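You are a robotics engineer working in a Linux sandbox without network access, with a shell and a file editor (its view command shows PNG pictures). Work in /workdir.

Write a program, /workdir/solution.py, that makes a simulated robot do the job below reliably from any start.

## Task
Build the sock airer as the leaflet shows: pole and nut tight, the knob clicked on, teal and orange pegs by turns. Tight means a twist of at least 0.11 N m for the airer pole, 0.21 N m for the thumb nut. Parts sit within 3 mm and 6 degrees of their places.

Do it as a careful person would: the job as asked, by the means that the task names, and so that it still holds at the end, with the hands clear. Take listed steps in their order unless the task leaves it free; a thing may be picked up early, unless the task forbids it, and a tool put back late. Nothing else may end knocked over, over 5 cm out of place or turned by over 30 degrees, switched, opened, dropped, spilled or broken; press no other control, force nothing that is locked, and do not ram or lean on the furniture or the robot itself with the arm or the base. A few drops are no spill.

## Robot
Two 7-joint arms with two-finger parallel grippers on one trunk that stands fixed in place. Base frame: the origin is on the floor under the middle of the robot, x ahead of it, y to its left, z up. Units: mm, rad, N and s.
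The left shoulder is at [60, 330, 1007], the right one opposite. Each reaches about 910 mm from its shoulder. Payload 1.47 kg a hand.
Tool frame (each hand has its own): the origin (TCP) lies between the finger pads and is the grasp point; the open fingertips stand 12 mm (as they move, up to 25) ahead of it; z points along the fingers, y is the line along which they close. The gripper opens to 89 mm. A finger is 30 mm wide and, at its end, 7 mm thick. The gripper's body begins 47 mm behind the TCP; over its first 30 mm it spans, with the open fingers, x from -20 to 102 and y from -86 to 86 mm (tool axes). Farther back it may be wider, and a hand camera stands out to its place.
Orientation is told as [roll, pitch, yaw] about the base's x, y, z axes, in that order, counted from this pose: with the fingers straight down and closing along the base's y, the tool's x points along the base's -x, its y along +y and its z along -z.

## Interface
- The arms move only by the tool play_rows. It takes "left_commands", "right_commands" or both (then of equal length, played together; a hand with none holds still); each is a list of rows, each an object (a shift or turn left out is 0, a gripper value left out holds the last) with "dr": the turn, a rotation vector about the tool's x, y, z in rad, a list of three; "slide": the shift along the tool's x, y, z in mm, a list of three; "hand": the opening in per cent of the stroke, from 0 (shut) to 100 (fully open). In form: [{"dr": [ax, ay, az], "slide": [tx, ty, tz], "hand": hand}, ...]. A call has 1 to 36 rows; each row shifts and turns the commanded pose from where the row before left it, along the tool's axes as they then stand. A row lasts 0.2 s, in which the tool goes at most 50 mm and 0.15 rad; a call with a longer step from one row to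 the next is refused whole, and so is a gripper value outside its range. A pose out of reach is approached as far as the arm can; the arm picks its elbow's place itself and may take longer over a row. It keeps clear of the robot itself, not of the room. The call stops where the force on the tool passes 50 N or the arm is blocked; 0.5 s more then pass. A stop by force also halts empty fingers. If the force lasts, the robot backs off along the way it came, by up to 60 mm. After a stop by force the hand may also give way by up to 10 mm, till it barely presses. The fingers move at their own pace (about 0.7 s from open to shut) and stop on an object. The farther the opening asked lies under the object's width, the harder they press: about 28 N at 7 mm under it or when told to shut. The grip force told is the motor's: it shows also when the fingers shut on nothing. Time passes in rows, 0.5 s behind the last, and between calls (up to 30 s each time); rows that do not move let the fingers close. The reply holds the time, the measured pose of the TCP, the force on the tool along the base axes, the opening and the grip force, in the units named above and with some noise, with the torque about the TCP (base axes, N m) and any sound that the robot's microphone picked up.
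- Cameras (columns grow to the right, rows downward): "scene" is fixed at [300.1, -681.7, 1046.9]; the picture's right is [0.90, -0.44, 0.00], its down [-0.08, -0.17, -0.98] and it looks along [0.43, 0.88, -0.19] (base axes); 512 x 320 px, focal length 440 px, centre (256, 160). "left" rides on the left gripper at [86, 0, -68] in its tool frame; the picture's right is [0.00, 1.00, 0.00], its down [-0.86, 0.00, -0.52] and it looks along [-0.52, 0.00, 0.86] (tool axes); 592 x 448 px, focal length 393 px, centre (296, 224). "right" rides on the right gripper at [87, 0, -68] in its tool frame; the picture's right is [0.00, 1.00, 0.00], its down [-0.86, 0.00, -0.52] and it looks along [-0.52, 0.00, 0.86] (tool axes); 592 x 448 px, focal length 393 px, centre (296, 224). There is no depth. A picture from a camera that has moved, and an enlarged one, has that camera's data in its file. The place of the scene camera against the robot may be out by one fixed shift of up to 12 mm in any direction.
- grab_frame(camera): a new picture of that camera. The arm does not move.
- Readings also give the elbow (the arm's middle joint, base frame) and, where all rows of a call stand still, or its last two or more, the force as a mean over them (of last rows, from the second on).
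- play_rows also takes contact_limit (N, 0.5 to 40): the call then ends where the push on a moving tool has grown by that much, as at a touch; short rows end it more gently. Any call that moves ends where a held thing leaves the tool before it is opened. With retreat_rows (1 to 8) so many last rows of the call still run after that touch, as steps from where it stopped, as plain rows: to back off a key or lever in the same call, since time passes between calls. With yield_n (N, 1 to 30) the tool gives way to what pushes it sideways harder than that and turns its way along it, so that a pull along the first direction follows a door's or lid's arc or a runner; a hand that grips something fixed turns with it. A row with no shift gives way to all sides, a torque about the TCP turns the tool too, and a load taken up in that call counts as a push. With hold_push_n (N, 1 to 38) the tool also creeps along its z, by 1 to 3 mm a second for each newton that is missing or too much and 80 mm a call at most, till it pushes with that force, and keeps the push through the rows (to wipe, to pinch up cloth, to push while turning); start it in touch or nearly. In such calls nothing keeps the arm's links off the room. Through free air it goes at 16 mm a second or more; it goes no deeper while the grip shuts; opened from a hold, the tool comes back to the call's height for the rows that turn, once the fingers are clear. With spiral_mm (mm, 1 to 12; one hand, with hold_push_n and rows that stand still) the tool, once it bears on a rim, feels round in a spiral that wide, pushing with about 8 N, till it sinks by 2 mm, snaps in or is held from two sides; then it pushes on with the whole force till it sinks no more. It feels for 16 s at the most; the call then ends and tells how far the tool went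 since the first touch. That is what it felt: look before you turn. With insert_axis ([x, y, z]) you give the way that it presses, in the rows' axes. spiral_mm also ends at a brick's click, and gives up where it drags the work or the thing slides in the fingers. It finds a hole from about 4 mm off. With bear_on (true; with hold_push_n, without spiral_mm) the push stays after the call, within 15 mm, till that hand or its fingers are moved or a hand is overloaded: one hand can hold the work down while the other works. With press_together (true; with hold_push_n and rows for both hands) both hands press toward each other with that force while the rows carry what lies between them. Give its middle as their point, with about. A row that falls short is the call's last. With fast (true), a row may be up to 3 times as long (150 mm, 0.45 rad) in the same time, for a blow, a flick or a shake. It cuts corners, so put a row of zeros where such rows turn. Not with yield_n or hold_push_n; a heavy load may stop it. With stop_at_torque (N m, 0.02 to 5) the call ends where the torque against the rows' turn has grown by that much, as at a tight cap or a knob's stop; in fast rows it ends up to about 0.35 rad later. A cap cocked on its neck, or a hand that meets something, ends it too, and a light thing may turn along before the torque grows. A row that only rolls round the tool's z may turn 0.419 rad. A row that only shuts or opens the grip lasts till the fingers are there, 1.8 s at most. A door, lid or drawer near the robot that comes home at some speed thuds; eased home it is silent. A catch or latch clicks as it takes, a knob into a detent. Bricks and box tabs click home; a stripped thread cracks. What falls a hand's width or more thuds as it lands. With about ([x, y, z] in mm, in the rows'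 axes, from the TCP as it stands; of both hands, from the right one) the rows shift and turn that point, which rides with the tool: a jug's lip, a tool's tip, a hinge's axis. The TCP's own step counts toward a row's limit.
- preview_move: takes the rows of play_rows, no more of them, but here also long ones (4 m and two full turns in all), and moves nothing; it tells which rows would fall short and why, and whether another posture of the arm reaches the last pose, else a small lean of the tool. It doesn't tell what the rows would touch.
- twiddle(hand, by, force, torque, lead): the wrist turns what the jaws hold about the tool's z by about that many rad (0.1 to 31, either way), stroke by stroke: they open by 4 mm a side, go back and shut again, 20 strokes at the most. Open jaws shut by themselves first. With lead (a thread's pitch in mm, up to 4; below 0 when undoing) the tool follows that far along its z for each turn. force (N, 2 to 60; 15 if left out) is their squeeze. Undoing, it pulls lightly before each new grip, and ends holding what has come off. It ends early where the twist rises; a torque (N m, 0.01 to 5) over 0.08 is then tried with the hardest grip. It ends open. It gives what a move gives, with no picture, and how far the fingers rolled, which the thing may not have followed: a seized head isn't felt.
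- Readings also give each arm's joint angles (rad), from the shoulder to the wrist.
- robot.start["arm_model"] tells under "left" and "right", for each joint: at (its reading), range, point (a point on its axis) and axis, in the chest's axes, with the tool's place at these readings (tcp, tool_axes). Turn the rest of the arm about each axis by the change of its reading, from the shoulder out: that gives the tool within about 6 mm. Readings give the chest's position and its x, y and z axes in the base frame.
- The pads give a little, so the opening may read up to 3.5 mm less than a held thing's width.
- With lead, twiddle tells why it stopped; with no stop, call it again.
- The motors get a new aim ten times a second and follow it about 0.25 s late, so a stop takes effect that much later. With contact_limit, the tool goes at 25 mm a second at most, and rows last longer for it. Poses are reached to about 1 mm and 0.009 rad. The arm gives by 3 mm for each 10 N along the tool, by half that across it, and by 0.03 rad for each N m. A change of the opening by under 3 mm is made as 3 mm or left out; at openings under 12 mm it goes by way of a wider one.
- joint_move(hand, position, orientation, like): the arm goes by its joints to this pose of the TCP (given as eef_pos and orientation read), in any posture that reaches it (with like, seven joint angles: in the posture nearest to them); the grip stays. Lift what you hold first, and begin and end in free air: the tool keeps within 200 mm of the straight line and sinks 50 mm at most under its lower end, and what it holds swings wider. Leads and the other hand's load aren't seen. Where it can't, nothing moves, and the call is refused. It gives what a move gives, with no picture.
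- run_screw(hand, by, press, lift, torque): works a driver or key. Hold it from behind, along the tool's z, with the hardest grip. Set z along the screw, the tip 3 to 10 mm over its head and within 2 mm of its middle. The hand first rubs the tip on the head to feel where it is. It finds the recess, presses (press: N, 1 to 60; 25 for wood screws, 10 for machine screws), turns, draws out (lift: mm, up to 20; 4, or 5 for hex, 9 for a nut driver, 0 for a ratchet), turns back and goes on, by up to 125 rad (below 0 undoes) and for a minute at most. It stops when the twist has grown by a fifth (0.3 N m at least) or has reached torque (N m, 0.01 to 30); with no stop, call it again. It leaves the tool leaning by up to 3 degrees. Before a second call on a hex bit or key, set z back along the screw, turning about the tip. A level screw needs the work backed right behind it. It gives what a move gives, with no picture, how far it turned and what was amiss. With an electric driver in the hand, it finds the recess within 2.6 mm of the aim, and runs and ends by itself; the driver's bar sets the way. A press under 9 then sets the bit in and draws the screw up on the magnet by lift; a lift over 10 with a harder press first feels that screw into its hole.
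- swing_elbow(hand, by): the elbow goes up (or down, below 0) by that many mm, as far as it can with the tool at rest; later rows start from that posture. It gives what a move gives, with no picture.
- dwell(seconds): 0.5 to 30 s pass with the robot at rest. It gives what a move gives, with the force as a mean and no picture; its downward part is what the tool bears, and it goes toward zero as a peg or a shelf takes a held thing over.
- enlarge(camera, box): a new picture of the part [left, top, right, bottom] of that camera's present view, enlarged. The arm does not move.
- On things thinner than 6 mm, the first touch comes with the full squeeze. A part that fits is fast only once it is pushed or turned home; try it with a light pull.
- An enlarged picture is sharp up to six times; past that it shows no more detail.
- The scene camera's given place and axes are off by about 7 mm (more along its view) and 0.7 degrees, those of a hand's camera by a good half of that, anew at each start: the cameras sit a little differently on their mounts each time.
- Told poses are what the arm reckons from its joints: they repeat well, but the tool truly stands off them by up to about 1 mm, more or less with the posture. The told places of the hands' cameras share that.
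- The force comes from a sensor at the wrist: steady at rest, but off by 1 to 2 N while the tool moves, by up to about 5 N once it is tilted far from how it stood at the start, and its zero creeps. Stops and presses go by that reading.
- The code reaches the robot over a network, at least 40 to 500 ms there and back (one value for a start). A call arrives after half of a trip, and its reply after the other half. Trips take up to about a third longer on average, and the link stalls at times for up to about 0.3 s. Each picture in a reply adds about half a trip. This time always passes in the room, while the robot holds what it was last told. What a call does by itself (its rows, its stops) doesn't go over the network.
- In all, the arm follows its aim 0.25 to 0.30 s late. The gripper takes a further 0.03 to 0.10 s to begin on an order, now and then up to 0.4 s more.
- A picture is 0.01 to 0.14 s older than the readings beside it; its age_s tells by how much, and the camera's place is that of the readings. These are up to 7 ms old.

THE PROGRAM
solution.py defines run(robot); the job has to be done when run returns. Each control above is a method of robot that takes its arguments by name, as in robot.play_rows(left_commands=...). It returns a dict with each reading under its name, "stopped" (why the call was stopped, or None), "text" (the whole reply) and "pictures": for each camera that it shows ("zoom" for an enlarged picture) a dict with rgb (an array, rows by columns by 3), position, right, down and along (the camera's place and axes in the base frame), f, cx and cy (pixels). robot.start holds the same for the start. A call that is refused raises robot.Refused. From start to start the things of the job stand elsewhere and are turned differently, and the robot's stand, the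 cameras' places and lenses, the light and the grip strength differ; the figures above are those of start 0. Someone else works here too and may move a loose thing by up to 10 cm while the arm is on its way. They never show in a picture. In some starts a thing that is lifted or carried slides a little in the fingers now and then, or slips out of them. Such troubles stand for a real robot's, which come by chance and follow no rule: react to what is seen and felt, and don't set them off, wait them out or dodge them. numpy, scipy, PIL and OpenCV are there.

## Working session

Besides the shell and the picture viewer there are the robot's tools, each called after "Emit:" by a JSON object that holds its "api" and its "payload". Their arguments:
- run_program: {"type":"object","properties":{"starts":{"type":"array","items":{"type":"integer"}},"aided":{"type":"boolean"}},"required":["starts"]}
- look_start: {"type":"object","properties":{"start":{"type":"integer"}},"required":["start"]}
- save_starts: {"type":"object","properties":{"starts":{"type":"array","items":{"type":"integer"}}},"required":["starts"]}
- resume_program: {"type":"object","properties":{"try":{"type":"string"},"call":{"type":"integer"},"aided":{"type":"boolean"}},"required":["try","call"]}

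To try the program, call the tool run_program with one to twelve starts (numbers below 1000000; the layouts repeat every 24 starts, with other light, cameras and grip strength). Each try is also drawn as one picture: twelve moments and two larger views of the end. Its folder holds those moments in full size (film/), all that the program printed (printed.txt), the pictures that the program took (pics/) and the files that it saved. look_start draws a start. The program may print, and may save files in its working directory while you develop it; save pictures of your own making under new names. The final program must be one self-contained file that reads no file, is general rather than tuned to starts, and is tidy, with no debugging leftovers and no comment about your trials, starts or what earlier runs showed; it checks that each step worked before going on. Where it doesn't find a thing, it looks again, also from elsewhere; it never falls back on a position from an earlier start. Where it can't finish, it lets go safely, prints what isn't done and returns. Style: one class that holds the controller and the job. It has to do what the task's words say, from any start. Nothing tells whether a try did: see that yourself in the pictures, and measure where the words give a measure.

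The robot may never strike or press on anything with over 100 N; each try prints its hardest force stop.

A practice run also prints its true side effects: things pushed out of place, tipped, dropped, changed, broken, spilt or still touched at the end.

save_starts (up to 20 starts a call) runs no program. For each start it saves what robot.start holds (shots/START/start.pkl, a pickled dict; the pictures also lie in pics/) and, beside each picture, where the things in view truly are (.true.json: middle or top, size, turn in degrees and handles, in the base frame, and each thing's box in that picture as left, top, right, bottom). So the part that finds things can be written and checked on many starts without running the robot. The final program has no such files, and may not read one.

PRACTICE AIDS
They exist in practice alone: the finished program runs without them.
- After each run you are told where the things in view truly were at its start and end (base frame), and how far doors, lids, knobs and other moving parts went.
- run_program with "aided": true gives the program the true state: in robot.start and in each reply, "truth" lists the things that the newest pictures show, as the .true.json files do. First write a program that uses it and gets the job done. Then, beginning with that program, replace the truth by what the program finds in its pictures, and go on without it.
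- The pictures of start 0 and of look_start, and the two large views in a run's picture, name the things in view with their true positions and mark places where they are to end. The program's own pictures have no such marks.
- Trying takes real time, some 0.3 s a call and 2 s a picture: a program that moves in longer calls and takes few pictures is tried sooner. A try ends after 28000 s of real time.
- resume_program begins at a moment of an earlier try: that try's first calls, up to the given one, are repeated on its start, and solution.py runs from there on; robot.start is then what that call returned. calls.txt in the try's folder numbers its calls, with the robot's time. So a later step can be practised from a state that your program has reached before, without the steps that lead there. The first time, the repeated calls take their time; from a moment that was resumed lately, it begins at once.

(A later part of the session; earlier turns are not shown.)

```bash
cd /workdir && cat dev/p4_take.py dev/p6_steps.py
```

```text
    # ------------------------------------------------------------ taking and placing

    def strain(self, hand, positions, axes):
        """The cost of the arm's stretch and the wrist's roll at those positions; infinite where they are too much."""
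        spare = min(self.spare(hand, position, axes) for position in positions)
        roll = abs(wrap(heading_and_lean(axes)[0] - self.radial(hand, positions[0])))
        return np.inf if spare < 3 or roll > 2.95 else (max(45 - spare, 0) / 20) ** 2 + (roll / 0.8) ** 2

    def crowding(self, hand, positions, axes, width, clouds, load=None):
        """The cost of how near the hand comes to things at those positions."""
        gaps = self.gaps(hand, [(position, axes) for position in positions], width, clouds, load)
        return np.sum((np.maximum(14 - gaps, 0) / 4) ** 2) + 50 * np.sum(np.maximum(3 - gaps, 0))

    def awkwardness(self, hand, position, axes, width, clouds, rise):
        """The cost of bringing the hand straight down to a pose from rise above it."""
        strain = self.strain(hand, [position, position + rise * UP], axes)
        column = position + np.outer((0, 25, 55, 100), UP)
        if strain == np.inf or not clouds:
            return strain
        points = np.vstack(clouds)
        forearm = forearm_gaps(points[points[:, 2] > SEAT["bush"]], self.shoulder[hand], position, axes).min(initial=99)
        return strain + self.crowding(hand, column, axes, width, clouds) + (max(70 - forearm, 0) / 20) ** 2

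    def pick_pose(self, hand, thing, lean):
        """The least awkward pose in which to take a thing that is about upright, as (cost, position, axes)."""
        part, (offset, turn) = PARTS[thing.kind], grasp(thing.kind, lean)
        if thing.kind == "arm":
            pivot = level((offset[0], 0), part.bite + 5)
            rolls = [rot([roll, 0, 0]) for roll in np.arange(-0.25, 0.26, 0.05)]
            options = [(100 * np.sum(rotvec(roll) ** 2), thing.place + thing.axes @ (pivot + roll @ (offset - pivot)),
                        thing.axes @ roll @ turn) for roll in rolls]
        else:
            frames = rot(swing(UP, thing.axes[:, 2])) @ yawed(self.radial(hand, thing.place) + np.arange(-1.5, 1.51, 0.15))
            options = [(0.0, thing.place + frame @ offset, frame @ turn) for frame in frames]
        clouds = [cloud for cloud in self.clouds(thing) if cloud[:, 2].max() > cloud_of(thing)[:, 2].min() + part.bite]
        boxes = gripper_boxes(part.width + part.play)
        return min(((cost + self.awkwardness(hand, position, axes, part.width + part.play, clouds, 25)
                     + 50 * max(TABLE + 1 - lowest(position, axes, boxes), 0), position, axes)
                    for cost, position, axes in options), key=lambda option: option[0])

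    def put_pose(self, hand, kind, offset, turn, goal, yaws=None, rise=30.0):
        """The least awkward way to set down a part that the tool holds at offset and turn, as (cost, part's yaw)."""
        if yaws is None:
            yaws = self.radial(hand, goal) - heading_and_lean(turn)[0] + np.arange(-1.5, 1.51, 0.15)
        clouds = [cloud for cloud in self.clouds() if apart(cloud.mean(0), goal) > 3 or kind == "arm"]
        return min((self.awkwardness(hand, goal + yawed(yaw) @ offset, yawed(yaw) @ turn, PARTS[kind].width + 8, clouds, rise),
                    yaw) for yaw in yaws)

    def ways(self, kind, goal, rise=30.0):
        """The hands and leans with which a part can be set down at goal, as (cost, (hand, lean))."""
        if kind == "arm":
            return [(0.0, ("left", 0.0))]
        return [(1.5 * rank + 3 * sum(self.misses[kind, hand, other] for other in PARTS[kind].leans + (lean,))
                 + self.put_pose(hand, kind, *grasp(kind, lean), goal, None, rise)[0], (hand, lean))
                for rank, lean in enumerate(PARTS[kind].leans) for hand in HANDS]

    def plan(self, things, ways):
        """Chooses one of the upright things and one of the ways to take it by, as (cost, (hand, thing, lean))."""
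        return cheapest([(cost, (hand, thing, lean)) for cost, (hand, lean) in ways for thing in things if thing.axes[2, 2] > 0.9],
                        lambda option: self.pick_pose(*option)[0])

    def take(self, hand, thing, lean):
        """Looks at the thing from close by, grips it and lifts it clear."""
        part = PARTS[thing.kind]
        _, position, axes = self.pick_pose(hand, thing, lean)
        expected, laid_out = thing.place, thing.state == "loose"
        self.misses[thing.kind, hand, lean] += 1
        self.travel(hand, position + 75 * UP, axes, STROKE)
        if not self.sight(hand, thing) or apart(thing.place, expected) > 9:
            raise self.missed(thing, f"the {thing.kind} isn't where it was")
        _, position, axes = self.pick_pose(hand, thing, lean)
        self.grip(hand, part.width + part.play)
        clear = min(part.height - part.bite + 8, 25.0)
        self.settle(hand, position + clear * UP, axes, tolerance=0.8)
        self.close_on(hand, thing, position, part.width, part.play, UP)
        self.misses[thing.kind, hand, lean] -= 1
        if thing.kind == "arm":
            self.hold(hand, thing, *grasp("arm", 0.0))
        thing.ready, thing.home = True, thing.place if laid_out else None
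        self.shift(hand, {"foot": 12, "teal peg": 45, "orange peg": 45}.get(thing.kind, 28) * UP, 6.0)

    def close_on(self, hand, thing, position, width, play, back):
        """Feels the last way to the position, against the direction back, and grips the thing there."""
        self.shift(hand, (position - self.pose(hand)[0]) @ back * back, 3.0, contact_limit=5.0)
        if (self.pose(hand)[0] - position) @ back > 2.5:
            self.shift(hand, 40 * back)
            raise self.missed(thing, f"the fingers met something at the {thing.kind}")
        self.grip(hand, 0.0)
        if not width - 4 < self.width(hand) < width + 2:
            self.grip(hand, width + play)
            self.shift(hand, 40 * back)
            raise self.missed(thing, f"the fingers missed the {thing.kind}")
        position, axes = self.pose(hand)
        self.hold(hand, thing, thing.axes.T @ (position - thing.place), thing.axes.T @ axes)

    def hold(self, hand, thing, offset, turn):
        """Notes that the hand has the thing, with the tool at offset and turn in the thing's axes."""
        thing.state, thing.hand, thing.width, self.held = "held", hand, self.width(hand), thing
        thing.offset, thing.turn = -turn.T @ offset, turn.T

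    def grasp_now(self):
        """The tool's position and axes in the held thing's axes."""
        return -self.held.turn.T @ self.held.offset, self.held.turn.T

    def fetch(self, kind, goal, rise=30.0):
        """Gets a part of that kind into a hand, held such that it can be fitted at goal. Returns it and the hand."""
        if self.held is not None and self.held.kind != kind:
            self.put_back()
        ways = self.ways(kind, goal, rise)
        for _ in range(9):
            if self.held is None:
                self.pick_up(self.loose(kind), ways, goal)
            elif self.held.ready:
                return self.held, self.held.hand
            elif not self.hand_over(ways):
                self.lay_down()
        raise RuntimeError(f"the {kind} can't be got the right way up")

    def pick_up(self, things, ways, goal):
        """Takes one of the things; strays go first, as they may lie on others, and arms go from the airer outward."""
        for stray in (thing for thing in things if thing.state == "stray"):
            cost, plan = self.plan([stray], ways)
            if cost < 45:
                return self.take(*plan)
            if self.snatch(stray, ways):
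                return None
        things = sorted((thing for thing in things if thing.state == "loose"), key=lambda thing: apart(thing.place, goal))
        plan = self.plan(things[:1] if things and things[0].kind == "arm" else things, ways)[1]
        if plan is not None:
            return self.take(*plan)
        if not (things and self.snatch(things[0], ways)):
            raise RuntimeError("no hand can get at the part")
        return None

    def let_go(self, hand, opening, state="loose", rise=45.0):
        if self.held is not None:
            self.held.state, self.held = state, None
        self.grip(hand, opening)
        self.shift(hand, rise * UP, 8.0)

    def carrying_pose(self, place, yaw):
        """The tool's pose that has the held thing upright at that place and yaw."""
        axes = yawed(yaw) @ self.held.turn.T
        return place - axes @ self.held.offset, axes

    def lower(self, height, pace=1.5, limit=6.0):
        """Lowers the held thing straight down to the height, or until it touches. Tells how far above it is."""
        self.shift(self.held.hand, (height - 2.0 - self.held.place[2]) * UP, pace, contact_limit=limit)
        return self.held.place[2] - height

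    def insert(self, goal, yaw, entry, slack=1.5):
        """Lines the held thing up over goal and lowers it from the height entry, feeling round where it catches."""
        thing, hand = self.held, self.held.hand
        self.glide(hand, *self.carrying_pose(level(goal, max(entry + 4, thing.place[2])), yaw))
        self.settle(hand, *self.carrying_pose(level(goal, entry + 3), yaw), thing.offset)
        nudges = [toward(k * 0.8 * np.pi) for k in range(5)]
        while self.lower(goal[2]) > slack:
            if not nudges:
                raise RuntimeError(f"the {thing.kind} doesn't go home")
            self.shift(hand, 2 * UP)
            self.shift(hand, level(goal + nudges.pop(0) - thing.place, 0))

    def hover(self, goal, entry, back, yaws=None):
        """Brings the held thing over and a little behind goal, where the camera sees both, and measures its grip."""
        thing, hand = self.held, self.held.hand
        cost, yaw = self.put_pose(hand, thing.kind, *self.grasp_now(), goal, yaws, entry - goal[2] + 5)
        position, axes = self.carrying_pose(level(goal, entry + (20 if thing.kind == "arm" else 10)), yaw)
        for further in (0, 20, 40) if cost < np.inf else ():
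            self.travel(hand, position - (back + further) * toward(heading_and_lean(axes)[0]) + further * UP, axes)
            self.call("dwell", seconds=0.6)
            if self.sight_held():
                return yaw
        thing.ready = False
        raise RuntimeError(f"the {thing.kind} doesn't lie well in the fingers")

    def sight_airer(self, hand, kind, thing=None):
        """Measures the fitted part that the next one goes on or into, and moves the whole airer along with it."""
        thing = thing or self.find(kind, "fitted")[0]
        before = thing.place
        focus, radius = {"foot": (28 * UP, 20.0), "pole": (176 * UP, 18.0), "hub": (HUB_HEIGHT * UP, 36.0),
                         "disc": (10 * UP, 32.0), "nut": (14 * UP, 22.0),
                         "arm": (np.array([ARM_LENGTH - 8, 0, ARM_HEIGHT]), 30.0)}[kind]
        if not self.sight(hand, thing, 6.0, focus, radius):
            raise RuntimeError(f"the airer's {kind} isn't where it was")
        if kind != "arm":
            for other in self.things:
                if other.state == "fitted" and other is not thing:
                    other.place = other.place + thing.place - before
        return thing

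    def site(self, kind):
        return level(self.find("foot", "fitted")[0].place, SEAT[kind])

    def set_down(self, place, state="loose"):
        thing, hand = self.held, self.held.hand
        yaw = self.put_pose(hand, thing.kind, *self.grasp_now(), place)[1]
        self.travel(hand, *self.carrying_pose(place + (12 if place[2] == TABLE else 40) * UP, yaw))
        self.lower(place[2] - 2)
        self.let_go(hand, PARTS[thing.kind].width + PARTS[thing.kind].play, state)
        thing.place, thing.axes = level(thing.place, place[2]), yawed(yaw)

    def put_back(self):
        """Puts the held thing back where it stood on the table or tray, or else on a clear spot."""
        if self.held is not None:
            if self.held.ready and self.held.home is not None:
                self.set_down(self.held.home)
            else:
                self.lay_down()

    # ------------------------------------------------------------ the leaflet's steps

    def get_ready(self):
        for hand in HANDS:
            self.unwind(hand)
        self.survey()
        for hand in reversed(HANDS):
            if not self.mount[hand].any():
                self.calibrate(hand)
        self.survey()
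        self.supports = supports_under(self.things)

    def choose_site(self):
        """A place for the foot that both hands reach well, with room for the airer's arms."""
        foot = self.loose("foot")[0]
        small = [thing for thing in self.things if thing.kind in ("hub", "nut", "knob")]
        fixed = np.vstack([cloud_of(t) for t in self.things if t is not foot and all(t is not s for s in small)]
                          + [support.cloud for support in self.supports])

        def cost(site):
            room = np.min(np.linalg.norm((fixed - site)[:, :2], axis=1))
            left, right = (apart(site, self.shoulder[hand]) for hand in HANDS)
            return (max(140 - room, 0) / 25) ** 2 + 100 * (room < 88) + 3 * len(self.in_the_way(site)) + (
                max(left - 570, 0) / 25) ** 2 + (max(right - 760, 0) / 30) ** 2 + (
                max(590 - site[0], 0) / 10) ** 2 + apart(site, foot.place) / 200

        return min(grid_around((620, 190, TABLE), (50, 110), 10), key=cost)

    def in_the_way(self, site):
        room = {"hub": 130, "nut": 185, "knob": 185}
        return [t for t in self.things if t.state != "fitted" and apart(t.place, site) < room.get(t.kind, 0)]

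    def place_foot(self):
        """Moves the foot to the site, having first moved aside the small parts that lie there."""
        self.put_back()
        site = self.choose_site()
        for thing in self.in_the_way(site):
            others = np.vstack(self.clouds(thing))[:, :2]
            aside = min((place for place in grid_around((610, 0, TABLE), (80, 140), 10) if apart(place, site) > 200),
                        key=lambda place: apart(place, thing.place) + 8 * max(
                            75 - np.linalg.norm(others - place[:2], axis=1).min(), 0))
            self.pick_up([thing], self.ways(thing.kind, aside), aside)
            if thing.ready:
                self.set_down(aside)
            else:
                self.lay_down()
        self.fetch("foot", site)
        self.set_down(site, "fitted")

    def fit_pole(self):
        if not self.find("pole", "fitted"):
            stud = TABLE + PARTS["foot"].height
            pole, hand = self.fetch("pole", self.site("pole"))
            yaw = self.hover(self.site("pole"), stud, 105.0)
            self.sight_airer(hand, "foot")
            self.insert(self.site("pole") + THREAD["pole"] * UP, yaw, stud, 3.5)
            self.let_go(hand, 36.0, "fitted", 75.0)
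            pole.place, pole.axes = self.site("pole") + THREAD["pole"] * UP, UPRIGHT
        self.screw("pole", POLE_TIP - 14, [0.06] * 4)
        self.tighten_pole()

    def screw(self, kind, height, torques):
        """Grips a part that sits on its thread from above, and turns it until it holds one of the torques."""
        hand, thing = "left", self.find(kind, "fitted")[0]
        axes = attitude(self.radial(hand, thing.place))
        self.travel(hand, level(thing.place, POLE_TIP + 50) - 30 * axes[:, 0], axes, PARTS[kind].width + 30)
        self.call("dwell", seconds=0.6)
        self.settle(hand, level(self.sight_airer(hand, kind).place, POLE_TIP + 36), axes)
        if not self.shift(hand, (height - self.pose(hand)[0][2]) * UP, 4.0, contact_limit=5.0):
            raise RuntimeError(f"the fingers met something at the {kind}")
        for torque in torques:
            reply = self.call("twiddle", hand=hand, by=25.0, force=60.0, torque=torque, lead=PITCH)
            self.aim[hand] = self.pose(hand)[1]
            if "rose to the torque" in reply["text"]:
                break
        else:
            raise RuntimeError(f"the {kind} doesn't come tight")
        self.let_go(hand, PARTS[kind].width + 20, rise=50.0)
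        thing.place = self.site(kind)

    def tighten_pole(self):
        """Swings the hand round the pole's thick part, where the pads hold more twist, and tries that it stands firm."""
        hand, position = "left", level(self.site("pole"), 845.0)
        axes = attitude(self.radial(hand, position), 1.15)

        def turn(angle, pace, **options):
            self.grip(hand, 0.0)
            here = self.pose(hand)[0]
            turns = yawed(-np.arange(pace, angle, pace))
            went = self.follow(hand, [(here, turned @ self.aim[hand]) for turned in turns], **options)
            self.grip(hand, 36.0)
            return went

        self.travel(hand, position - 65 * axes[:, 2], axes, 45.0)
        for _ in range(3):
            self.settle(hand, position, axes)
            turn(0.46, 0.03)
            self.settle(hand, position, axes)
            firm = not turn(0.15, 0.01, stop_at_torque=0.15)
            if firm:
                break
        self.shift(hand, -65 * self.pose(hand)[1][:, 2])
        if not firm:
            raise RuntimeError("the pole doesn't come tight")

    def thread_on(self, kind, target="pole", slack=2.5):
        """Slips a part with a bore over the pole, lining it up by the fitted part that is named as target."""
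        if self.find(kind, "fitted"):
            return
        goal = self.site(kind) + THREAD.get(kind, 0.0) * UP
        thing, hand = self.fetch(kind, goal, POLE_TIP - goal[2] + 8)
        yaws = self.radial("left", goal) + np.pi / 6 + np.arange(6) * np.pi / 3 if kind == "hub" else None
        yaw = self.hover(goal, POLE_TIP, PARTS[kind].radius + (32 if target == "disc" else 20), yaws)
        goal = level(self.sight_airer(hand, target).place, goal[2])
        self.insert(goal, yaw, POLE_TIP, slack)
        self.let_go(hand, thing.width + 10, "fitted", POLE_TIP - goal[2] + 20)
        thing.place, thing.axes = goal, yawed(yaw)

    def fit_arm(self):
        """Puts an arm into the free socket that keeps the loose hub best balanced."""
        thing, hand = self.fetch("arm", self.site("arm"))
        hub, top = self.find("hub", "fitted")[0], SEAT["hub"] + HUB_HEIGHT
        before = bearing(hub.axes[:, 0])
        taken = [bearing(arm.axes[:, 0]) for arm in self.find("arm", "fitted")]
        sockets = [yaw for yaw in before + np.arange(6) * np.pi / 3 if all(abs(wrap(yaw - other)) > 0.5 for other in taken)]
        imbalance = sum(map(toward, taken), 0.1 * unit(thing.place - hub.place))
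        yaw = min(sockets, key=lambda yaw: toward(yaw) @ imbalance)
        self.hover(self.site("arm") + SOCKET_RADIUS * toward(yaw), top, 27.0, [yaw])
        turned = wrap(bearing(self.sight_airer(hand, "hub").axes[:, 0]) - before)
        for arm in self.find("arm", "fitted"):
            arm.axes = yawed(turned) @ arm.axes
            arm.place = self.site("arm") + SOCKET_RADIUS * arm.axes[:, 0]
        goal = self.site("arm") + SOCKET_RADIUS * toward(yaw + turned)
        self.insert(goal, yaw + turned, top, 3.0)
        self.let_go(hand, 20.0, "fitted", 50.0)
        thing.place, thing.axes = goal, yawed(yaw + turned)

    def fit_arms(self):
        while len(self.find("arm", "fitted")) < 6:
            self.fit_arm()
            if len(self.find("arm", "fitted")) == 6:
                self.inspect()

    def fit_nut(self):
        self.thread_on("nut", "disc", 3.5)
        height = SEAT["nut"] + THREAD["nut"] + 3 + tip_ahead(PARTS["nut"].width)
        self.screw("nut", height, [0.29] * 5 + [0.26])
        self.inspect()

    def fit_knob(self):
        """Sets the knob on the pole's tip and presses it with shut fingers until it is heard to click.

        The arm gives sideways as it pushes, which would tilt the knob, so each step also steers back over it.
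        """
        self.clicked &= bool(self.find("knob", "fitted"))
        self.thread_on("knob", "nut", 5.0)
        hand, top = "left", self.site("knob") + (PARTS["knob"].height + tip_ahead(0.0)) * UP
        axes = attitude(self.radial(hand, top))
        self.travel(hand, top + 20 * UP, axes, 0.0)
        self.settle(hand, top + 10 * UP, axes)
        unloaded = self.push(hand)
        touched = not self.shift(hand, -16 * UP, 1.5, contact_limit=4.0)
        for _ in range(26):
            if not touched or self.clicked or self.push(hand) - unloaded > 38:
                break
            self.shift(hand, level(top - self.pose(hand)[0], -1.5), still=4)
        self.shift(hand, 75 * UP)
        if not (touched and self.clicked):
            raise RuntimeError("the knob doesn't click on")

    def fit_peg(self):
        """Puts a peg into the next free eye round the airer, of the other colour than the one before it."""
        arms = sorted(self.find("arm", "fitted"), key=lambda arm: bearing(arm.axes[:, 0]))
        fitted = [next((kind for kind in PEGS for peg in self.find(kind, "fitted") if apart(peg.place, eye_of(arm)) < 30), None)
                  for arm in arms]
        index = min((k for k in range(6) if fitted[k] is None), key=lambda k: fitted[k - 1] is None)
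        arm, kind = arms[index], PEGS[fitted[index - 1] == PEGS[0]]
        top = SEAT[kind] + PEG_SHANK
        thing, hand = self.fetch(kind, level(eye_of(arm), SEAT[kind]), PEG_SHANK + 10)
        yaw = self.hover(level(eye_of(arm), SEAT[kind]), top, 45.0)
        goal = level(eye_of(self.sight_airer(hand, "arm", arm)), SEAT[kind])
        self.insert(goal, yaw, top, 3.0)
        self.let_go(hand, thing.width + 10, "fitted", 40.0)
        thing.place, thing.axes = goal, UPRIGHT

    def fit_pegs(self):
        while any(self.wanted(kind) for kind in PEGS) or self.held is not None:
            self.fit_peg()
            if not any(self.wanted(kind) for kind in PEGS):
                self.inspect()

    # ------------------------------------------------------------ checking and recovering

    def inspect(self):
        """Looks down on the airer to see where it stands, how it is turned and which arms and pegs it has."""
        hand = "right" if self.held is not None and self.held.hand == "left" else "left"
        for height, roll in ((1190, 0.0), (1190, 0.4), (1230, -0.4)):
            axes = attitude(self.radial(hand, self.site("foot")) + roll, LOOK_DOWN)
            view = self.view_from(hand, level(self.site("foot"), height), axes)
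            hits = spot(view, "foot", self.site("foot"), 160, least=0.35)
            moved = hits[0][1] - self.site("foot") if hits else None
            if hits and np.linalg.norm(moved) > 3.5:
                for thing in self.things:
                    thing.place = thing.place + moved * (thing.state == "fitted")
            if hits and np.linalg.norm(moved) < 30:
                break
        else:
            raise RuntimeError("the airer can't be made out")
        if self.find("hub", "fitted"):
            self.things = [t for t in self.things if t.state != "fitted" or t.kind not in PEGS + ("arm",)]
            for yaw in arm_yaws(view, self.site("arm"), -1.0 if self.find("disc", "fitted") else 0.4):
                arm = new_thing("arm", self.site("arm") + SOCKET_RADIUS * toward(yaw), yawed(yaw), "fitted")
                self.find("hub", "fitted")[0].axes = arm.axes
                peg = peg_in(view, arm) if self.find("knob", "fitted") else None
                self.things += [arm, new_thing(peg, level(eye_of(arm), SEAT[peg]), UPRIGHT, "fitted")] if peg else [arm]

    def draw_clear(self):
        """Lifts both hands straight out of whatever they are at, and parks them. A part caught on its thread stays there."""
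        for hand in sorted(HANDS, key=lambda hand: self.pose(hand)[0][2]):
            self.aim[hand], self.retreating = self.pose(hand)[1], True
            if self.pose(hand)[0][2] < 1040:
                if self.held is None or self.held.hand != hand:
                    self.grip(hand, self.width(hand) + 10)
                elif self.held.kind in THREAD and not self.shift(hand, 15 * UP, 3.0, contact_limit=7.0):
                    self.let_go(hand, self.held.width + 14, "fitted")
                self.shift(hand, (1050 - self.pose(hand)[0][2]) * UP, 10.0)
            self.retreating = False
            self.park(hand)

    def recover(self):
        self.draw_clear()
        if self.find("foot", "fitted"):
            self.inspect()
        if self.held is None:
            self.survey()

    def attempt(self, name, step):
        """Tries a step until it works, for as long as the tries get further. Tells whether it was done."""
        failures, progress = 0, None
        while failures < 6:
            try:
                if progress is not None:
                    self.recover()
                step()
                return True
            except (RuntimeError, self.robot.Refused) as setback:
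                print(f"Setback while trying to {name}: {setback}.")
                self.setbacks += 1
                fitted = sum(thing.state == "fitted" for thing in self.things)
                failures = 1 if progress is None or fitted > progress else failures + 1
                progress = max(fitted, progress or 0)
        return False

    def clear_hands(self):
        self.draw_clear()
        self.put_back()
        self.draw_clear()

    def steps(self):
        return [("find the parts", self.get_ready), ("place the foot", self.place_foot), ("screw on the pole", self.fit_pole),
                ("fit the bush", lambda: self.thread_on("bush")), ("fit the hub", lambda: self.thread_on("hub")),
                ("fit the arms", self.fit_arms), ("fit the disc", lambda: self.thread_on("disc")),
                ("screw on the nut", self.fit_nut), ("click on the knob", self.fit_knob), ("fit the pegs", self.fit_pegs)]

    def build(self):
        steps = self.steps()
        while steps and self.attempt(*steps[0]):
            steps.pop(0)
        self.attempt("clear the hands", self.clear_hands)
        print("Not done: " + ", ".join(name for name, _ in steps) + "." if steps else "The sock airer is built.")


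def run(robot):
    AirerBuilder(robot).build()
```

```bash
cd /workdir && cat dev/p5_rescue.py dev/p9_dev.py
```

```text
    # ------------------------------------------------------------ parts that fell

    def search(self, kind, views, leads):
        """Looks for a kind's missing parts in any pose: at the leads, then where the views show their colour, nearby first."""
        seeds = [grid_around((700, 100, z), (240, 620), 5) for z in range(745, 815, 7)]
        for hub in self.find("hub", "fitted"):
            seeds += [grid_around(level(hub.place, z), 130, 5) for z in range(815, 950, 7)]
        seeds = np.vstack(seeds)
        if kind in self.last_seen:
            views = views + self.look_round(level(np.maximum(self.last_seen[kind], (540, -400, 0)), TABLE + 20), 150.0)
            if kind not in PEGS + ("arm",) and any(apart(self.last_seen[kind], t.place) < 15 for t in self.find("foot", "fitted")):
                leads = [(self.site(kind) + middle_of(kind) + THREAD.get(kind, 0.0) * UP, UPRIGHT)] + leads
        for radius in (150, 150, 150, 250, 250, np.inf, np.inf, np.inf):
            near = seeds[np.linalg.norm((seeds - self.last_seen.get(kind, seeds))[:, :2], axis=1) < radius]
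            if self.missing(kind) and len(near):
                score, *lead = (1.0, *leads.pop(0)) if leads else seek(views, kind, near, self.bodies())[0]
                if score > 0.1:
                    self.locate(kind, *lead)
                    leads = [other for other in leads if apart(other[0], lead[0]) > 25]
                    seeds = seeds[np.linalg.norm(seeds - lead[0], axis=1) > 30]

    def look_round(self, target, radius):
        """Close pictures of a place, from the four sides that show it best."""
        options, bodies, clouds = [], [body for _, body in self.bodies()], self.clouds()
        for hand in HANDS:
            radial, camera = self.radial(hand, target), self.camera[hand].position
            for rank, (tilt, side) in enumerate([(0, 0)] + [(0.6, side) for side in (0, 1.5, -1.5, 0.75, -0.75, 2.3, -2.3, 3.1)]):
                way = attitude(radial + side, tilt)[:, 2]
                axes = rot(swing(-UP, way)) @ attitude(radial, LOOK_DOWN)
                position = target - 240 * way - axes @ camera
                while self.gaps(hand, [(position, axes)], STROKE, clouds).min(initial=99) < 25:
                    position = position - 15 * way
                hidden = np.any([screened(position + axes @ camera, target + spots(12, 6), *body) for body in bodies], axis=0)
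                cost = 8 * hidden.mean() + 0.3 * rank + apart(target, self.shoulder[hand]) / 100
                options.append((cost + max(10 - self.spare(hand, position, axes), 0) / 10, hand, way, position, axes))
        chosen = []
        for option in sorted(options, key=lambda option: option[0]):
            if len(chosen) < 4 and all(option[2] @ other[2] < 0.9 for other in chosen):
                chosen.append(option)
        views = []
        for _, hand, _, position, axes in sorted(chosen, key=lambda option: option[1]):
            self.travel(hand, position, axes, STROKE)
            self.call("dwell", seconds=0.6)
            views.append(self.look(hand, target, radius))
        return views

    def locate(self, kind, lead, axes):
        """Notes how a part of that kind lies, if there is one with its middle near the lead; axes is a first guess."""
        part, known = PARTS[kind], self.bodies()
        views = self.look_round(lead, 35 + np.linalg.norm(part.shell - middle_of(kind), axis=1).max().clip(25, 90))
        seeds = np.vstack([grid_around(lead + z * UP, 30, 3) for z in range(-15, 16, 3)])
        found = fit_tumbled(views, kind, [pose[1:] for pose in seek(views, kind, seeds, known)[:6]] + [(lead, axes)], known)
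        middle = found.place + found.axes @ middle_of(kind)
        inside = any(box_gaps(middle[None], *support.body)[0] == 0 for support in self.supports)
        if found.support < (0.56 if kind == "pole" else 0.62) or found.count < 200 or inside:
            return
        thing = new_thing(kind, found.place, found.axes, "stray")
        if kind in TWO_FACED and thing.axes[2, 2] < 0:
            thing.place, thing.axes = thing.place + part.height * thing.axes[:, 2], thing.axes @ FINGERS_DOWN
        if thing.axes[2, 2] > 0.997:
            thing.axes = yawed(bearing(thing.axes[:, 0]))
        elif kind not in ("arm", "hub"):
            thing.axes = thing.axes @ yawed(bearing(thing.axes[2]))
        above = over_table(cloud_of(thing))
        thing.place = thing.place - (above if above < 1.5 else 0) * UP
        if self.find("foot", "fitted") and apart(thing.place, self.site(kind)) < 4 and abs(thing.place[2] - SEAT[kind]) < 10:
            thing.state = "fitted"
        self.things.append(thing)

    def taking_over(self, kind, giver, offset, turn, width, ways):
        """How the other hand best takes a part from a tool at offset and turn, as (cost, its own offset and turn)."""
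        boxes = gripper_boxes(PARTS[kind].width + 20)
        points = box_cloud(gripper_boxes(width + 10), 14) @ turn.T + offset
        options = [(cost + 4 * (1 + turn[:, 2] @ spin @ axes[:, 2]), (spin @ position, spin @ axes))
                   for cost, (hand, lean) in ways if hand != giver and PARTS[kind].height + 80 * (kind == "arm") > 70
                   for position, axes in [grasp(kind, lean)] for spin in yawed(np.arange(1 if kind == "arm" else 8) * np.pi / 4)]

        def nearness(option):
            gap = min(box_gaps(points, option[0] - back * option[1][:, 2], option[1], boxes).min() for back in (0, 40))
            return np.inf if gap < 5 else (max(14 - gap, 0) / 3) ** 2

        return cheapest([option for option in options if option[0] < 40], nearness)

    def snatch(self, thing, ways):
        """Picks a thing up as it lies, by a grip from which it can be handed over or turned. Tells whether there is one."""
        kind, own = thing.kind, cloud_of(thing)
        floor = max(TABLE, own[:, 2].min())
        clouds = [cloud[cloud[:, 2] > floor + 1.5] for cloud in self.clouds(thing) if cloud[:, 2].max() > floor + 1.5]
        receivers, fitting = {hand for cost, (hand, _) in ways if cost < 30}, grasp(kind, 0.0)[0]
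        fitting[2] -= tip_ahead(PARTS[kind].width)
        options = []
        for cost, point, position, axes, width, held in pinches(thing, floor):
            laying = min(rest[0] for rest in rests(kind, *held, width))
            for hand in HANDS:
                passing = OTHER[hand] in receivers and np.linalg.norm(point - fitting) > 30
                grip = kind, hand, *np.round(np.r_[position / 25, axes[:, 0]])
                now, later = (0.0, laying) if passing else (laying, 0.0)
                now += self.strain(hand, [position, position - 100 * axes[:, 2]], axes) / 2 + 15 * self.misses[grip]
                options.append((cost + now, (hand, position, axes, width, held, later, grip)))

        def trouble(option):
            hand, position, axes, width, held, laying, _ = option
            if min(box_gaps(own, position, axes, gripper_boxes(width + 10)).min(),
                   box_gaps(PARTS[kind].shell, *held, gripper_boxes(width + 2)).min()) < 0.3:
                return np.inf
            way = position - np.outer((0, 12, 30, 60, 100), axes[:, 2])
            load = SimpleNamespace(kind=kind, offset=-held[1].T @ held[0], turn=held[1].T)
            cost = self.crowding(hand, way, axes, width + 10, clouds)
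            if cost < 100:
                cost += self.crowding(hand, way[-1] + np.outer((15, 60, 110, 160), UP), axes, width + 10, clouds, load)
            return cost + (min(laying, self.taking_over(kind, hand, *held, width, ways)[0]) if laying and cost < 100 else 0)

        cost, best = cheapest([option for option in options if option[0] < 60], trouble)
        if cost > 130:
            return False
        hand, position, axes, width, held, _, grip = best
        back = -axes[:, 2]
        self.misses[grip] += 1
        self.travel(hand, position + 100 * back, axes, width + 10)
        self.settle(hand, position + 20 * back, axes, tolerance=0.8)
        self.close_on(hand, thing, position, width, 10.0, back)
        self.hold(hand, thing, *held)
        thing.ready = False
        self.shift(hand, 12 * UP, 4.0)
        self.shift(hand, 95 * back)
        return True

    def lay_down(self):
        """Lays the held thing on a clear spot that both hands reach, as nearly upright as it can, and sees how it lies."""
        thing, hand, (offset, turn) = self.held, self.held.hand, self.grasp_now()
        _, rest, height = min(rests(thing.kind, offset, turn, thing.width), key=lambda rest: rest[0])
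        clouds, middle = self.clouds(), middle_of(thing.kind)
        others = np.vstack(clouds)[::3, :2]
        reach = np.outer((-1, 0, 1), [55, 0, 0] if thing.kind == "arm" else [0, 0, 70]) + middle
        options = []
        for site in grid_around((610, -80, 0), (60, 220), 20):
            for axes in yawed(np.arange(12) * np.pi / 6) @ rest:
                place = level(site - axes @ middle, height)
                room = np.linalg.norm(others[:, None] - (reach @ axes.T + place)[:, :2], axis=2).min(0)
                cost = np.sum((np.maximum(100 - room, 0) / 25) ** 2) + (max(590 - site[0], 0) / 20) ** 2 + sum(
                    (max(apart(site, self.shoulder[side]) - most, 0) / 40) ** 2 for side, most in zip(HANDS, (680, 580)))
                if thing.kind != "arm":
                    cost += 4 * (1 + axes[0, 2])
                elif axes[2, 2] > 0.9:
                    cost += self.strain("left", [place], axes @ grasp("arm", 0.0)[1])
                options.append((cost + self.strain(hand, [place + axes @ offset], axes @ turn) / 2, (place, axes)))
        _, best = cheapest(options, lambda option: self.crowding(
            hand, option[0] + option[1] @ offset + np.outer((0, 40, 100), UP), option[1] @ turn, thing.width + 14, clouds, thing))
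        if best is None:
            raise RuntimeError(f"there is no room to lay the {thing.kind} down")
        place, axes = best
        self.travel(hand, place + axes @ offset + 15 * UP, axes @ turn)
        self.lower(height + 1.5, limit=4.0)
        self.let_go(hand, thing.width + 14, rise=0.0)
        self.forget(thing, 2)
        self.shift(hand, -50 * self.pose(hand)[1][:, 2] + 25 * UP, 8.0)
        self.locate(thing.kind, place + axes @ middle, axes)

    def hand_over(self, ways):
        """Passes the held thing to the other hand, which takes it as it has to be fitted. Tells whether that can be."""
        thing, giver, taker = self.held, self.held.hand, OTHER[self.held.hand]
        taking = self.taking_over(thing.kind, giver, *self.grasp_now(), thing.width, ways)[1]
        if taking is None or self.misses[thing.kind, "hand over"] % 2:
            self.misses[thing.kind, "hand over"] = 0
            return False
        part, grasps = PARTS[thing.kind], {giver: self.grasp_now(), taker: taking}
        clouds = self.clouds() + [grid_around((650, -50, TABLE), 250, 15)]
        chance, options = np.random.default_rng(0), []
        for axes in Rotation.from_quat(chance.normal(size=(6000, 4))).as_matrix():
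            middle = chance.uniform((590, -120, 870), (700, 20, 1080))
            place, cost = middle - axes @ middle_of(thing.kind), (middle[2] - 870) / 40 + (700 - middle[0]) / 50
            for hand, (offset, turn) in grasps.items():
                handy = unit([0.5, -0.6 * np.sign(self.shoulder[hand][1]), -0.6])
                cost += (np.arccos(handy @ axes @ turn[:, 2]) / 0.4) ** 2
            if cost < 28:
                options.append((cost + sum(self.strain(hand, [place + axes @ offset], axes @ turn) / 2
                                           for hand, (offset, turn) in grasps.items()), (place, axes)))
        _, meeting = cheapest(options, lambda option: sum(
            self.crowding(hand, [option[0] + option[1] @ offset - 30 * UP], option[1] @ turn, 40.0, clouds)
            for hand, (offset, turn) in grasps.items()))
        if meeting is None:
            return False
        place, axes = meeting
        self.misses[thing.kind, "hand over"] += 1
        self.travel(giver, place + axes @ grasps[giver][0], axes @ grasps[giver][1])

        def taker_pose(back):
            tool = thing.axes @ taking[1]
            return thing.place + thing.axes @ taking[0] - back * tool[:, 2], tool

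        self.cross(taker, *taker_pose(130), STROKE)
        views = []
        for hand, back in ((giver, 130), (taker, 130), (taker, 60)):
            self.glide(taker, *taker_pose(back), still=3)
            views.append(self.look(hand, thing.place + thing.axes @ part.shell.mean(0), 70.0))
        position, tool, boxes = self.hand_body(giver)
        found = fit(views, thing.kind, thing.place, thing.axes, [5, 0, 5, 0, 0.15, 0], [4, 1.5, 4, 0.02, 0.1, 0.02], tool,
                    position + (tip_ahead(thing.width) - 5) * tool[:, 2], [(position, tool, boxes)], tumbled=True)
        if found.support > 0.5 and (len(found.seen) > 1 or np.linalg.norm(found.place - thing.place) < 8):
            self.hold(giver, thing, found.axes.T @ (position - found.place), found.axes.T @ tool)
        self.grip(taker, part.width + 20)
        self.settle(taker, *taker_pose(30))
        position, tool = taker_pose(0)
        arrived = self.shift(taker, position - self.pose(taker)[0], 3.0, contact_limit=5.0)
        if arrived:
            self.grip(taker, 0.0)
        if not (arrived and part.width - 4 < self.width(taker) < part.width + 3):
            self.grip(taker, part.width + 20)
            self.shift(taker, -80 * tool[:, 2])
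            self.park(taker)
            return False
        width = thing.width
        self.hold(taker, thing, *taking)
        thing.ready, thing.home, self.misses[thing.kind, "hand over"] = True, None, 0
        self.grip(giver, width + 14)
        self.shift(giver, -90 * self.pose(giver)[1][:, 2], 10.0)
        self.park(giver)
        return True


# ======== DEV ONLY
import sys, pickle, glob, time, traceback, os
from PIL import Image
np.set_printoptions(precision=2, suppress=True, linewidth=170)
exec(open('/workdir/dev/opts.py').read())
LOG = open('log.txt', 'w')
_print = print
def log(*a): _print(*a, file=LOG, flush=True)
def print(*a): _print(*a); log('PRINT', *a)
_fit, _fit_mount = fit, fit_mount
DEV = None
QUIET = [False]
def shot(f, views, kind, tag):
    ims = []
    for view in views:
        im = np.clip(255*(np.clip(view.image,0,255)/255)**.8, 0, 255).astype(np.uint8).copy()
        for s in getattr(f, 'seen', []):
            for p, c in zip(project(view, s.outline[:, :3]@f.axes.T+f.place), s.edges.clear) if s.view is view else ():
                if np.abs(p).max() < 5000: cv2.circle(im, (int(p[0]*16-8), int(p[1]*16-8)), 20, (0,255,0) if c else (255,0,255), -1, cv2.LINE_AA, 4)
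        cv2.putText(im, f'#{DEV.n} {kind} {f.support:.2f}', (5, 20), 0, .7, (255, 255, 0), 2)
        ims.append(cv2.resize(im, (592, 448) if len(views) == 1 else (370, 280), interpolation=cv2.INTER_AREA))
    Image.fromarray(np.hstack(ims)).save(f'{tag}_{DEV.n:04d}_{kind.split()[-1]}.jpg', quality=85)
def fit(views, kind, place, axes, *a, **k):
    f = _fit(views, kind, place, axes, *a, **k)
    if not QUIET[0]:
        log(f'   FIT #{DEV.n} {kind} sup={f.support:.2f} at {f.place} d={f.place-place} turn={rotvec(f.axes@axes.T)*1000} z={f.axes[:2,2]*1000}')
        shot(f, views, kind, 'fit')
    return f
_fit_tumbled = fit_tumbled
def fit_tumbled(views, kind, poses, known):
    QUIET[0] = True; f = _fit_tumbled(views, kind, poses, known); QUIET[0] = False
    log(f'   LOC #{DEV.n} {kind} sup={f.support:.2f}/{f.count} at {f.place.round(1)} tilt={np.degrees(np.arccos(f.axes[2,2])):.0f} low={(PARTS[kind].shell@f.axes[2]).min()+f.place[2]:.1f}')
    shot(f, views, kind, 'loc')
    keep = lambda v: SimpleNamespace(**{**v.__dict__, 'image': v.image.round().astype(np.uint8), 'maps': {}})
    pickle.dump(([keep(v) for v in views], kind, poses, known), open(f'loc_{DEV.n:04d}.pkl', 'wb'))
    return f
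def fit_mount(*a):
    r = _fit_mount(*a); log('   MOUNT', r[0][:3], r[0][3:]*1000, r[1]); return r
class Dev(AirerBuilder):
    def call(self, control, **k):
        self.n += 1; t0 = time.time()
        try:
            return super().call(control, **k)
        finally:
            o = self.readings
            h = k.get('hand') or ('left' if 'left_commands' in k else 'right' if 'right_commands' in k else None)
            if h:
                rows = k.get(h+'_commands', [])
                extra = [l for l in o['text'].split('\n') if not l.startswith(('time_s', 'left_', 'right_', 'chest', 'left joints', 'right joints', 'truth'))]
                opt = {a: b for a, b in k.items() if a in ('contact_limit', 'hold_push_n', 'spiral_mm', 'by', 'torque')}
                log(f"#{self.n} t={o['time_s']} r{time.time()-t0:.1f} {control[:5]}{len(rows)} {h[0]} p={o[h+'_eef_pos']} F={o[h+'_contact_force']} T={o[h+'_torque']} w={o[h+'_grip_width']}/{o[h+'_gripper_force']:.0f} q=[{' '.join('%.1f'%v for v in o[h+'_joint angles'])}]",
                    f"held={self.held.place}" if self.held is not None else '', opt or '', ' '.join(extra)[:260])
    drop_in = None
    def follow(self, hand, poses, still=0, opening=None, **options):
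        if self.held is None or self.drop_in is None: return super().follow(hand, poses, still, opening, **options)
        if len(poses) <= self.drop_in:
            self.drop_in -= len(poses); return super().follow(hand, poses, still, opening, **options)
        k, self.drop_in = self.drop_in, None
        position, aim, rows = self.pose(hand)[0], self.aim[hand], []
        for p, a in poses[:k+3]:
            rows.append({"slide": (aim.T @ (p - position)).tolist(), "dr": rotvec(aim.T @ a).tolist()}); position, aim = p, a
        rows[k]['hand'] = min(100., 100*(self.width(hand)+9)/STROKE); self.aim[hand] = aim
        log('DROP', self.held.kind, 'at', poses[k][0])
        for i in range(0, len(rows), 36): self.call('play_rows', **{hand+'_commands': rows[i:i+36]})
        self.call('dwell', seconds=.5); self.grip(hand, 0.)
        log('DROP but still held'); return self.follow(hand, poses[k+3:] or poses[-1:], still, opening, **options)
    def take_stock(self, hits, known):
        r = super().take_stock(hits, known)
        log('   STOCK', [(k, p.round()) for k, p, _ in r], [(t.kind[:4], *t.place[:2].round().astype(int).tolist()) for t in self.things if t.state == 'loose'], 'missing', [k for k in PARTS if self.missing(k)])
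        return r
    def take(self, hand, thing, lean):
        log('   TAKE', hand, thing.kind, thing.state, thing.place, lean); first = thing.state == 'loose' and not hasattr(thing, 'hand')
        self.drop_in = None
        super().take(hand, thing, lean)
        if first and thing.kind != 'foot':
            self.taken[thing.kind] += 1
            self.drop_in = self.drops.pop((thing.kind, self.taken[thing.kind]), None)
    def snatch(self, thing, ways):
        log('   SNATCH', thing.kind, thing.place); t = time.process_time(); r = super().snatch(thing, ways); log('   SNATCH ->', r); return r
    def lay_down(self):
        log('   LAY', self.held.kind); super().lay_down()
    def hand_over(self, ways):
        log('   OVER?', self.held.kind); r = super().hand_over(ways); log('   OVER ->', r); return r
    def search(self, kind, views, leads):
        if self.missing(kind): log('   SEARCH', kind, [l[0].round() for l in leads])
        super().search(kind, views, leads)
    def attempt(self, name, step):
        def guarded():
            try: step()
            except (RuntimeError, self.robot.Refused): raise
            except Exception as e:
                log(traceback.format_exc()); raise RuntimeError('BUG ' + repr(e))
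        return super().attempt(name, guarded)
    def checkpoint(self, i):
        self.call('dwell', seconds=.5)
        state = {k: v for k, v in self.__dict__.items() if k not in ('robot', 'readings', 'call')}
        pickle.dump((i, state), open(f"ck_{self.readings['time_s']:.1f}_{self.readings['left_eef_pos'][0]:.1f}_{self.readings['right_eef_pos'][1]:.1f}.pkl", 'wb'))
        log(f'CHECK step {i} call {self.n}')
    def fit_arm(self):
        super().fit_arm(); self.checkpoint(self.step)
    def fit_peg(self):
        super().fit_peg(); self.checkpoint(self.step)
    def inspect(self):
        super().inspect(); log('   INSPECT', self.site('foot'), [(t.kind, round(np.degrees(bearing(t.place-self.site('foot'))))) for t in self.things if t.state == 'fitted' and t.kind in PEGS+('arm',)])
    def recover(self):
        self.pending = True; self.checkpoint(self.step); self.pending = False
        log('RECOVER'); super().recover()
def run(robot):
    global DEV
    s = robot.start; first = 0
    if s['time_s'] > 0:
        def off(f):
            t, x, y = map(float, os.path.basename(f)[3:-4].split('_'))
            return abs(t-s['time_s'])*.2+abs(x-s['left_eef_pos'][0])+abs(y-s['right_eef_pos'][1])-1e-4*int(f.split('/')[-2][:3])
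        f = min(glob.glob(globals().get('CK', '/workdir/runs/*/ck_*.pkl')), key=off); print(f, off(f))
        DEV = Dev.__new__(Dev); first, state = pickle.load(open(f, 'rb'))
        DEV.gain = dict.fromkeys(HANDS, 1.0); DEV.setbacks = 0; DEV.__dict__.update(state); DEV.robot = robot; DEV.readings = dict(s)
        for t in DEV.things:
            if t.state == 'fitted' and abs(t.place[2]-SEAT[t.kind]) < 1.5: t.place = level(t.place, SEAT[t.kind])
    else:
        DEV = Dev(robot); DEV.n = 0; DEV.taken = Counter()
        rng = np.random.default_rng(int(s['pictures']['scene']['rgb'].sum()))
        DEV.drops = {(k, int(rng.integers(PARTS[k].count))+1): int(rng.integers(0, 40)) for k, p in DROPS.items() if rng.random() < p}
        log('DROPS', DEV.drops)
    t0 = time.time()
    try:
        DEV.step = first
        if s['time_s'] > 0: exec(globals().get('BEFORE', ''), {**globals(), "d": DEV})
        if getattr(DEV, 'pending', False): DEV.attempt('recover', DEV.recover)
        for i, (name, step) in enumerate(DEV.steps()):
            if i < first: continue
            if i >= STOP: break
            log('STEP', name); DEV.step = i
            if not RETRY: step()
            elif not DEV.attempt(name, step):
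                print('FAILED', name); break
            DEV.checkpoint(i+1)
        if STOP > 20: DEV.attempt('clear', DEV.clear_hands)
        if AFTER: exec(AFTER, {**globals(), "d": DEV})
    except Exception:
        log(traceback.format_exc()); print(traceback.format_exc()[-700:])
    print('real', round(time.time()-t0), 'cpu', round(time.process_time()))
```

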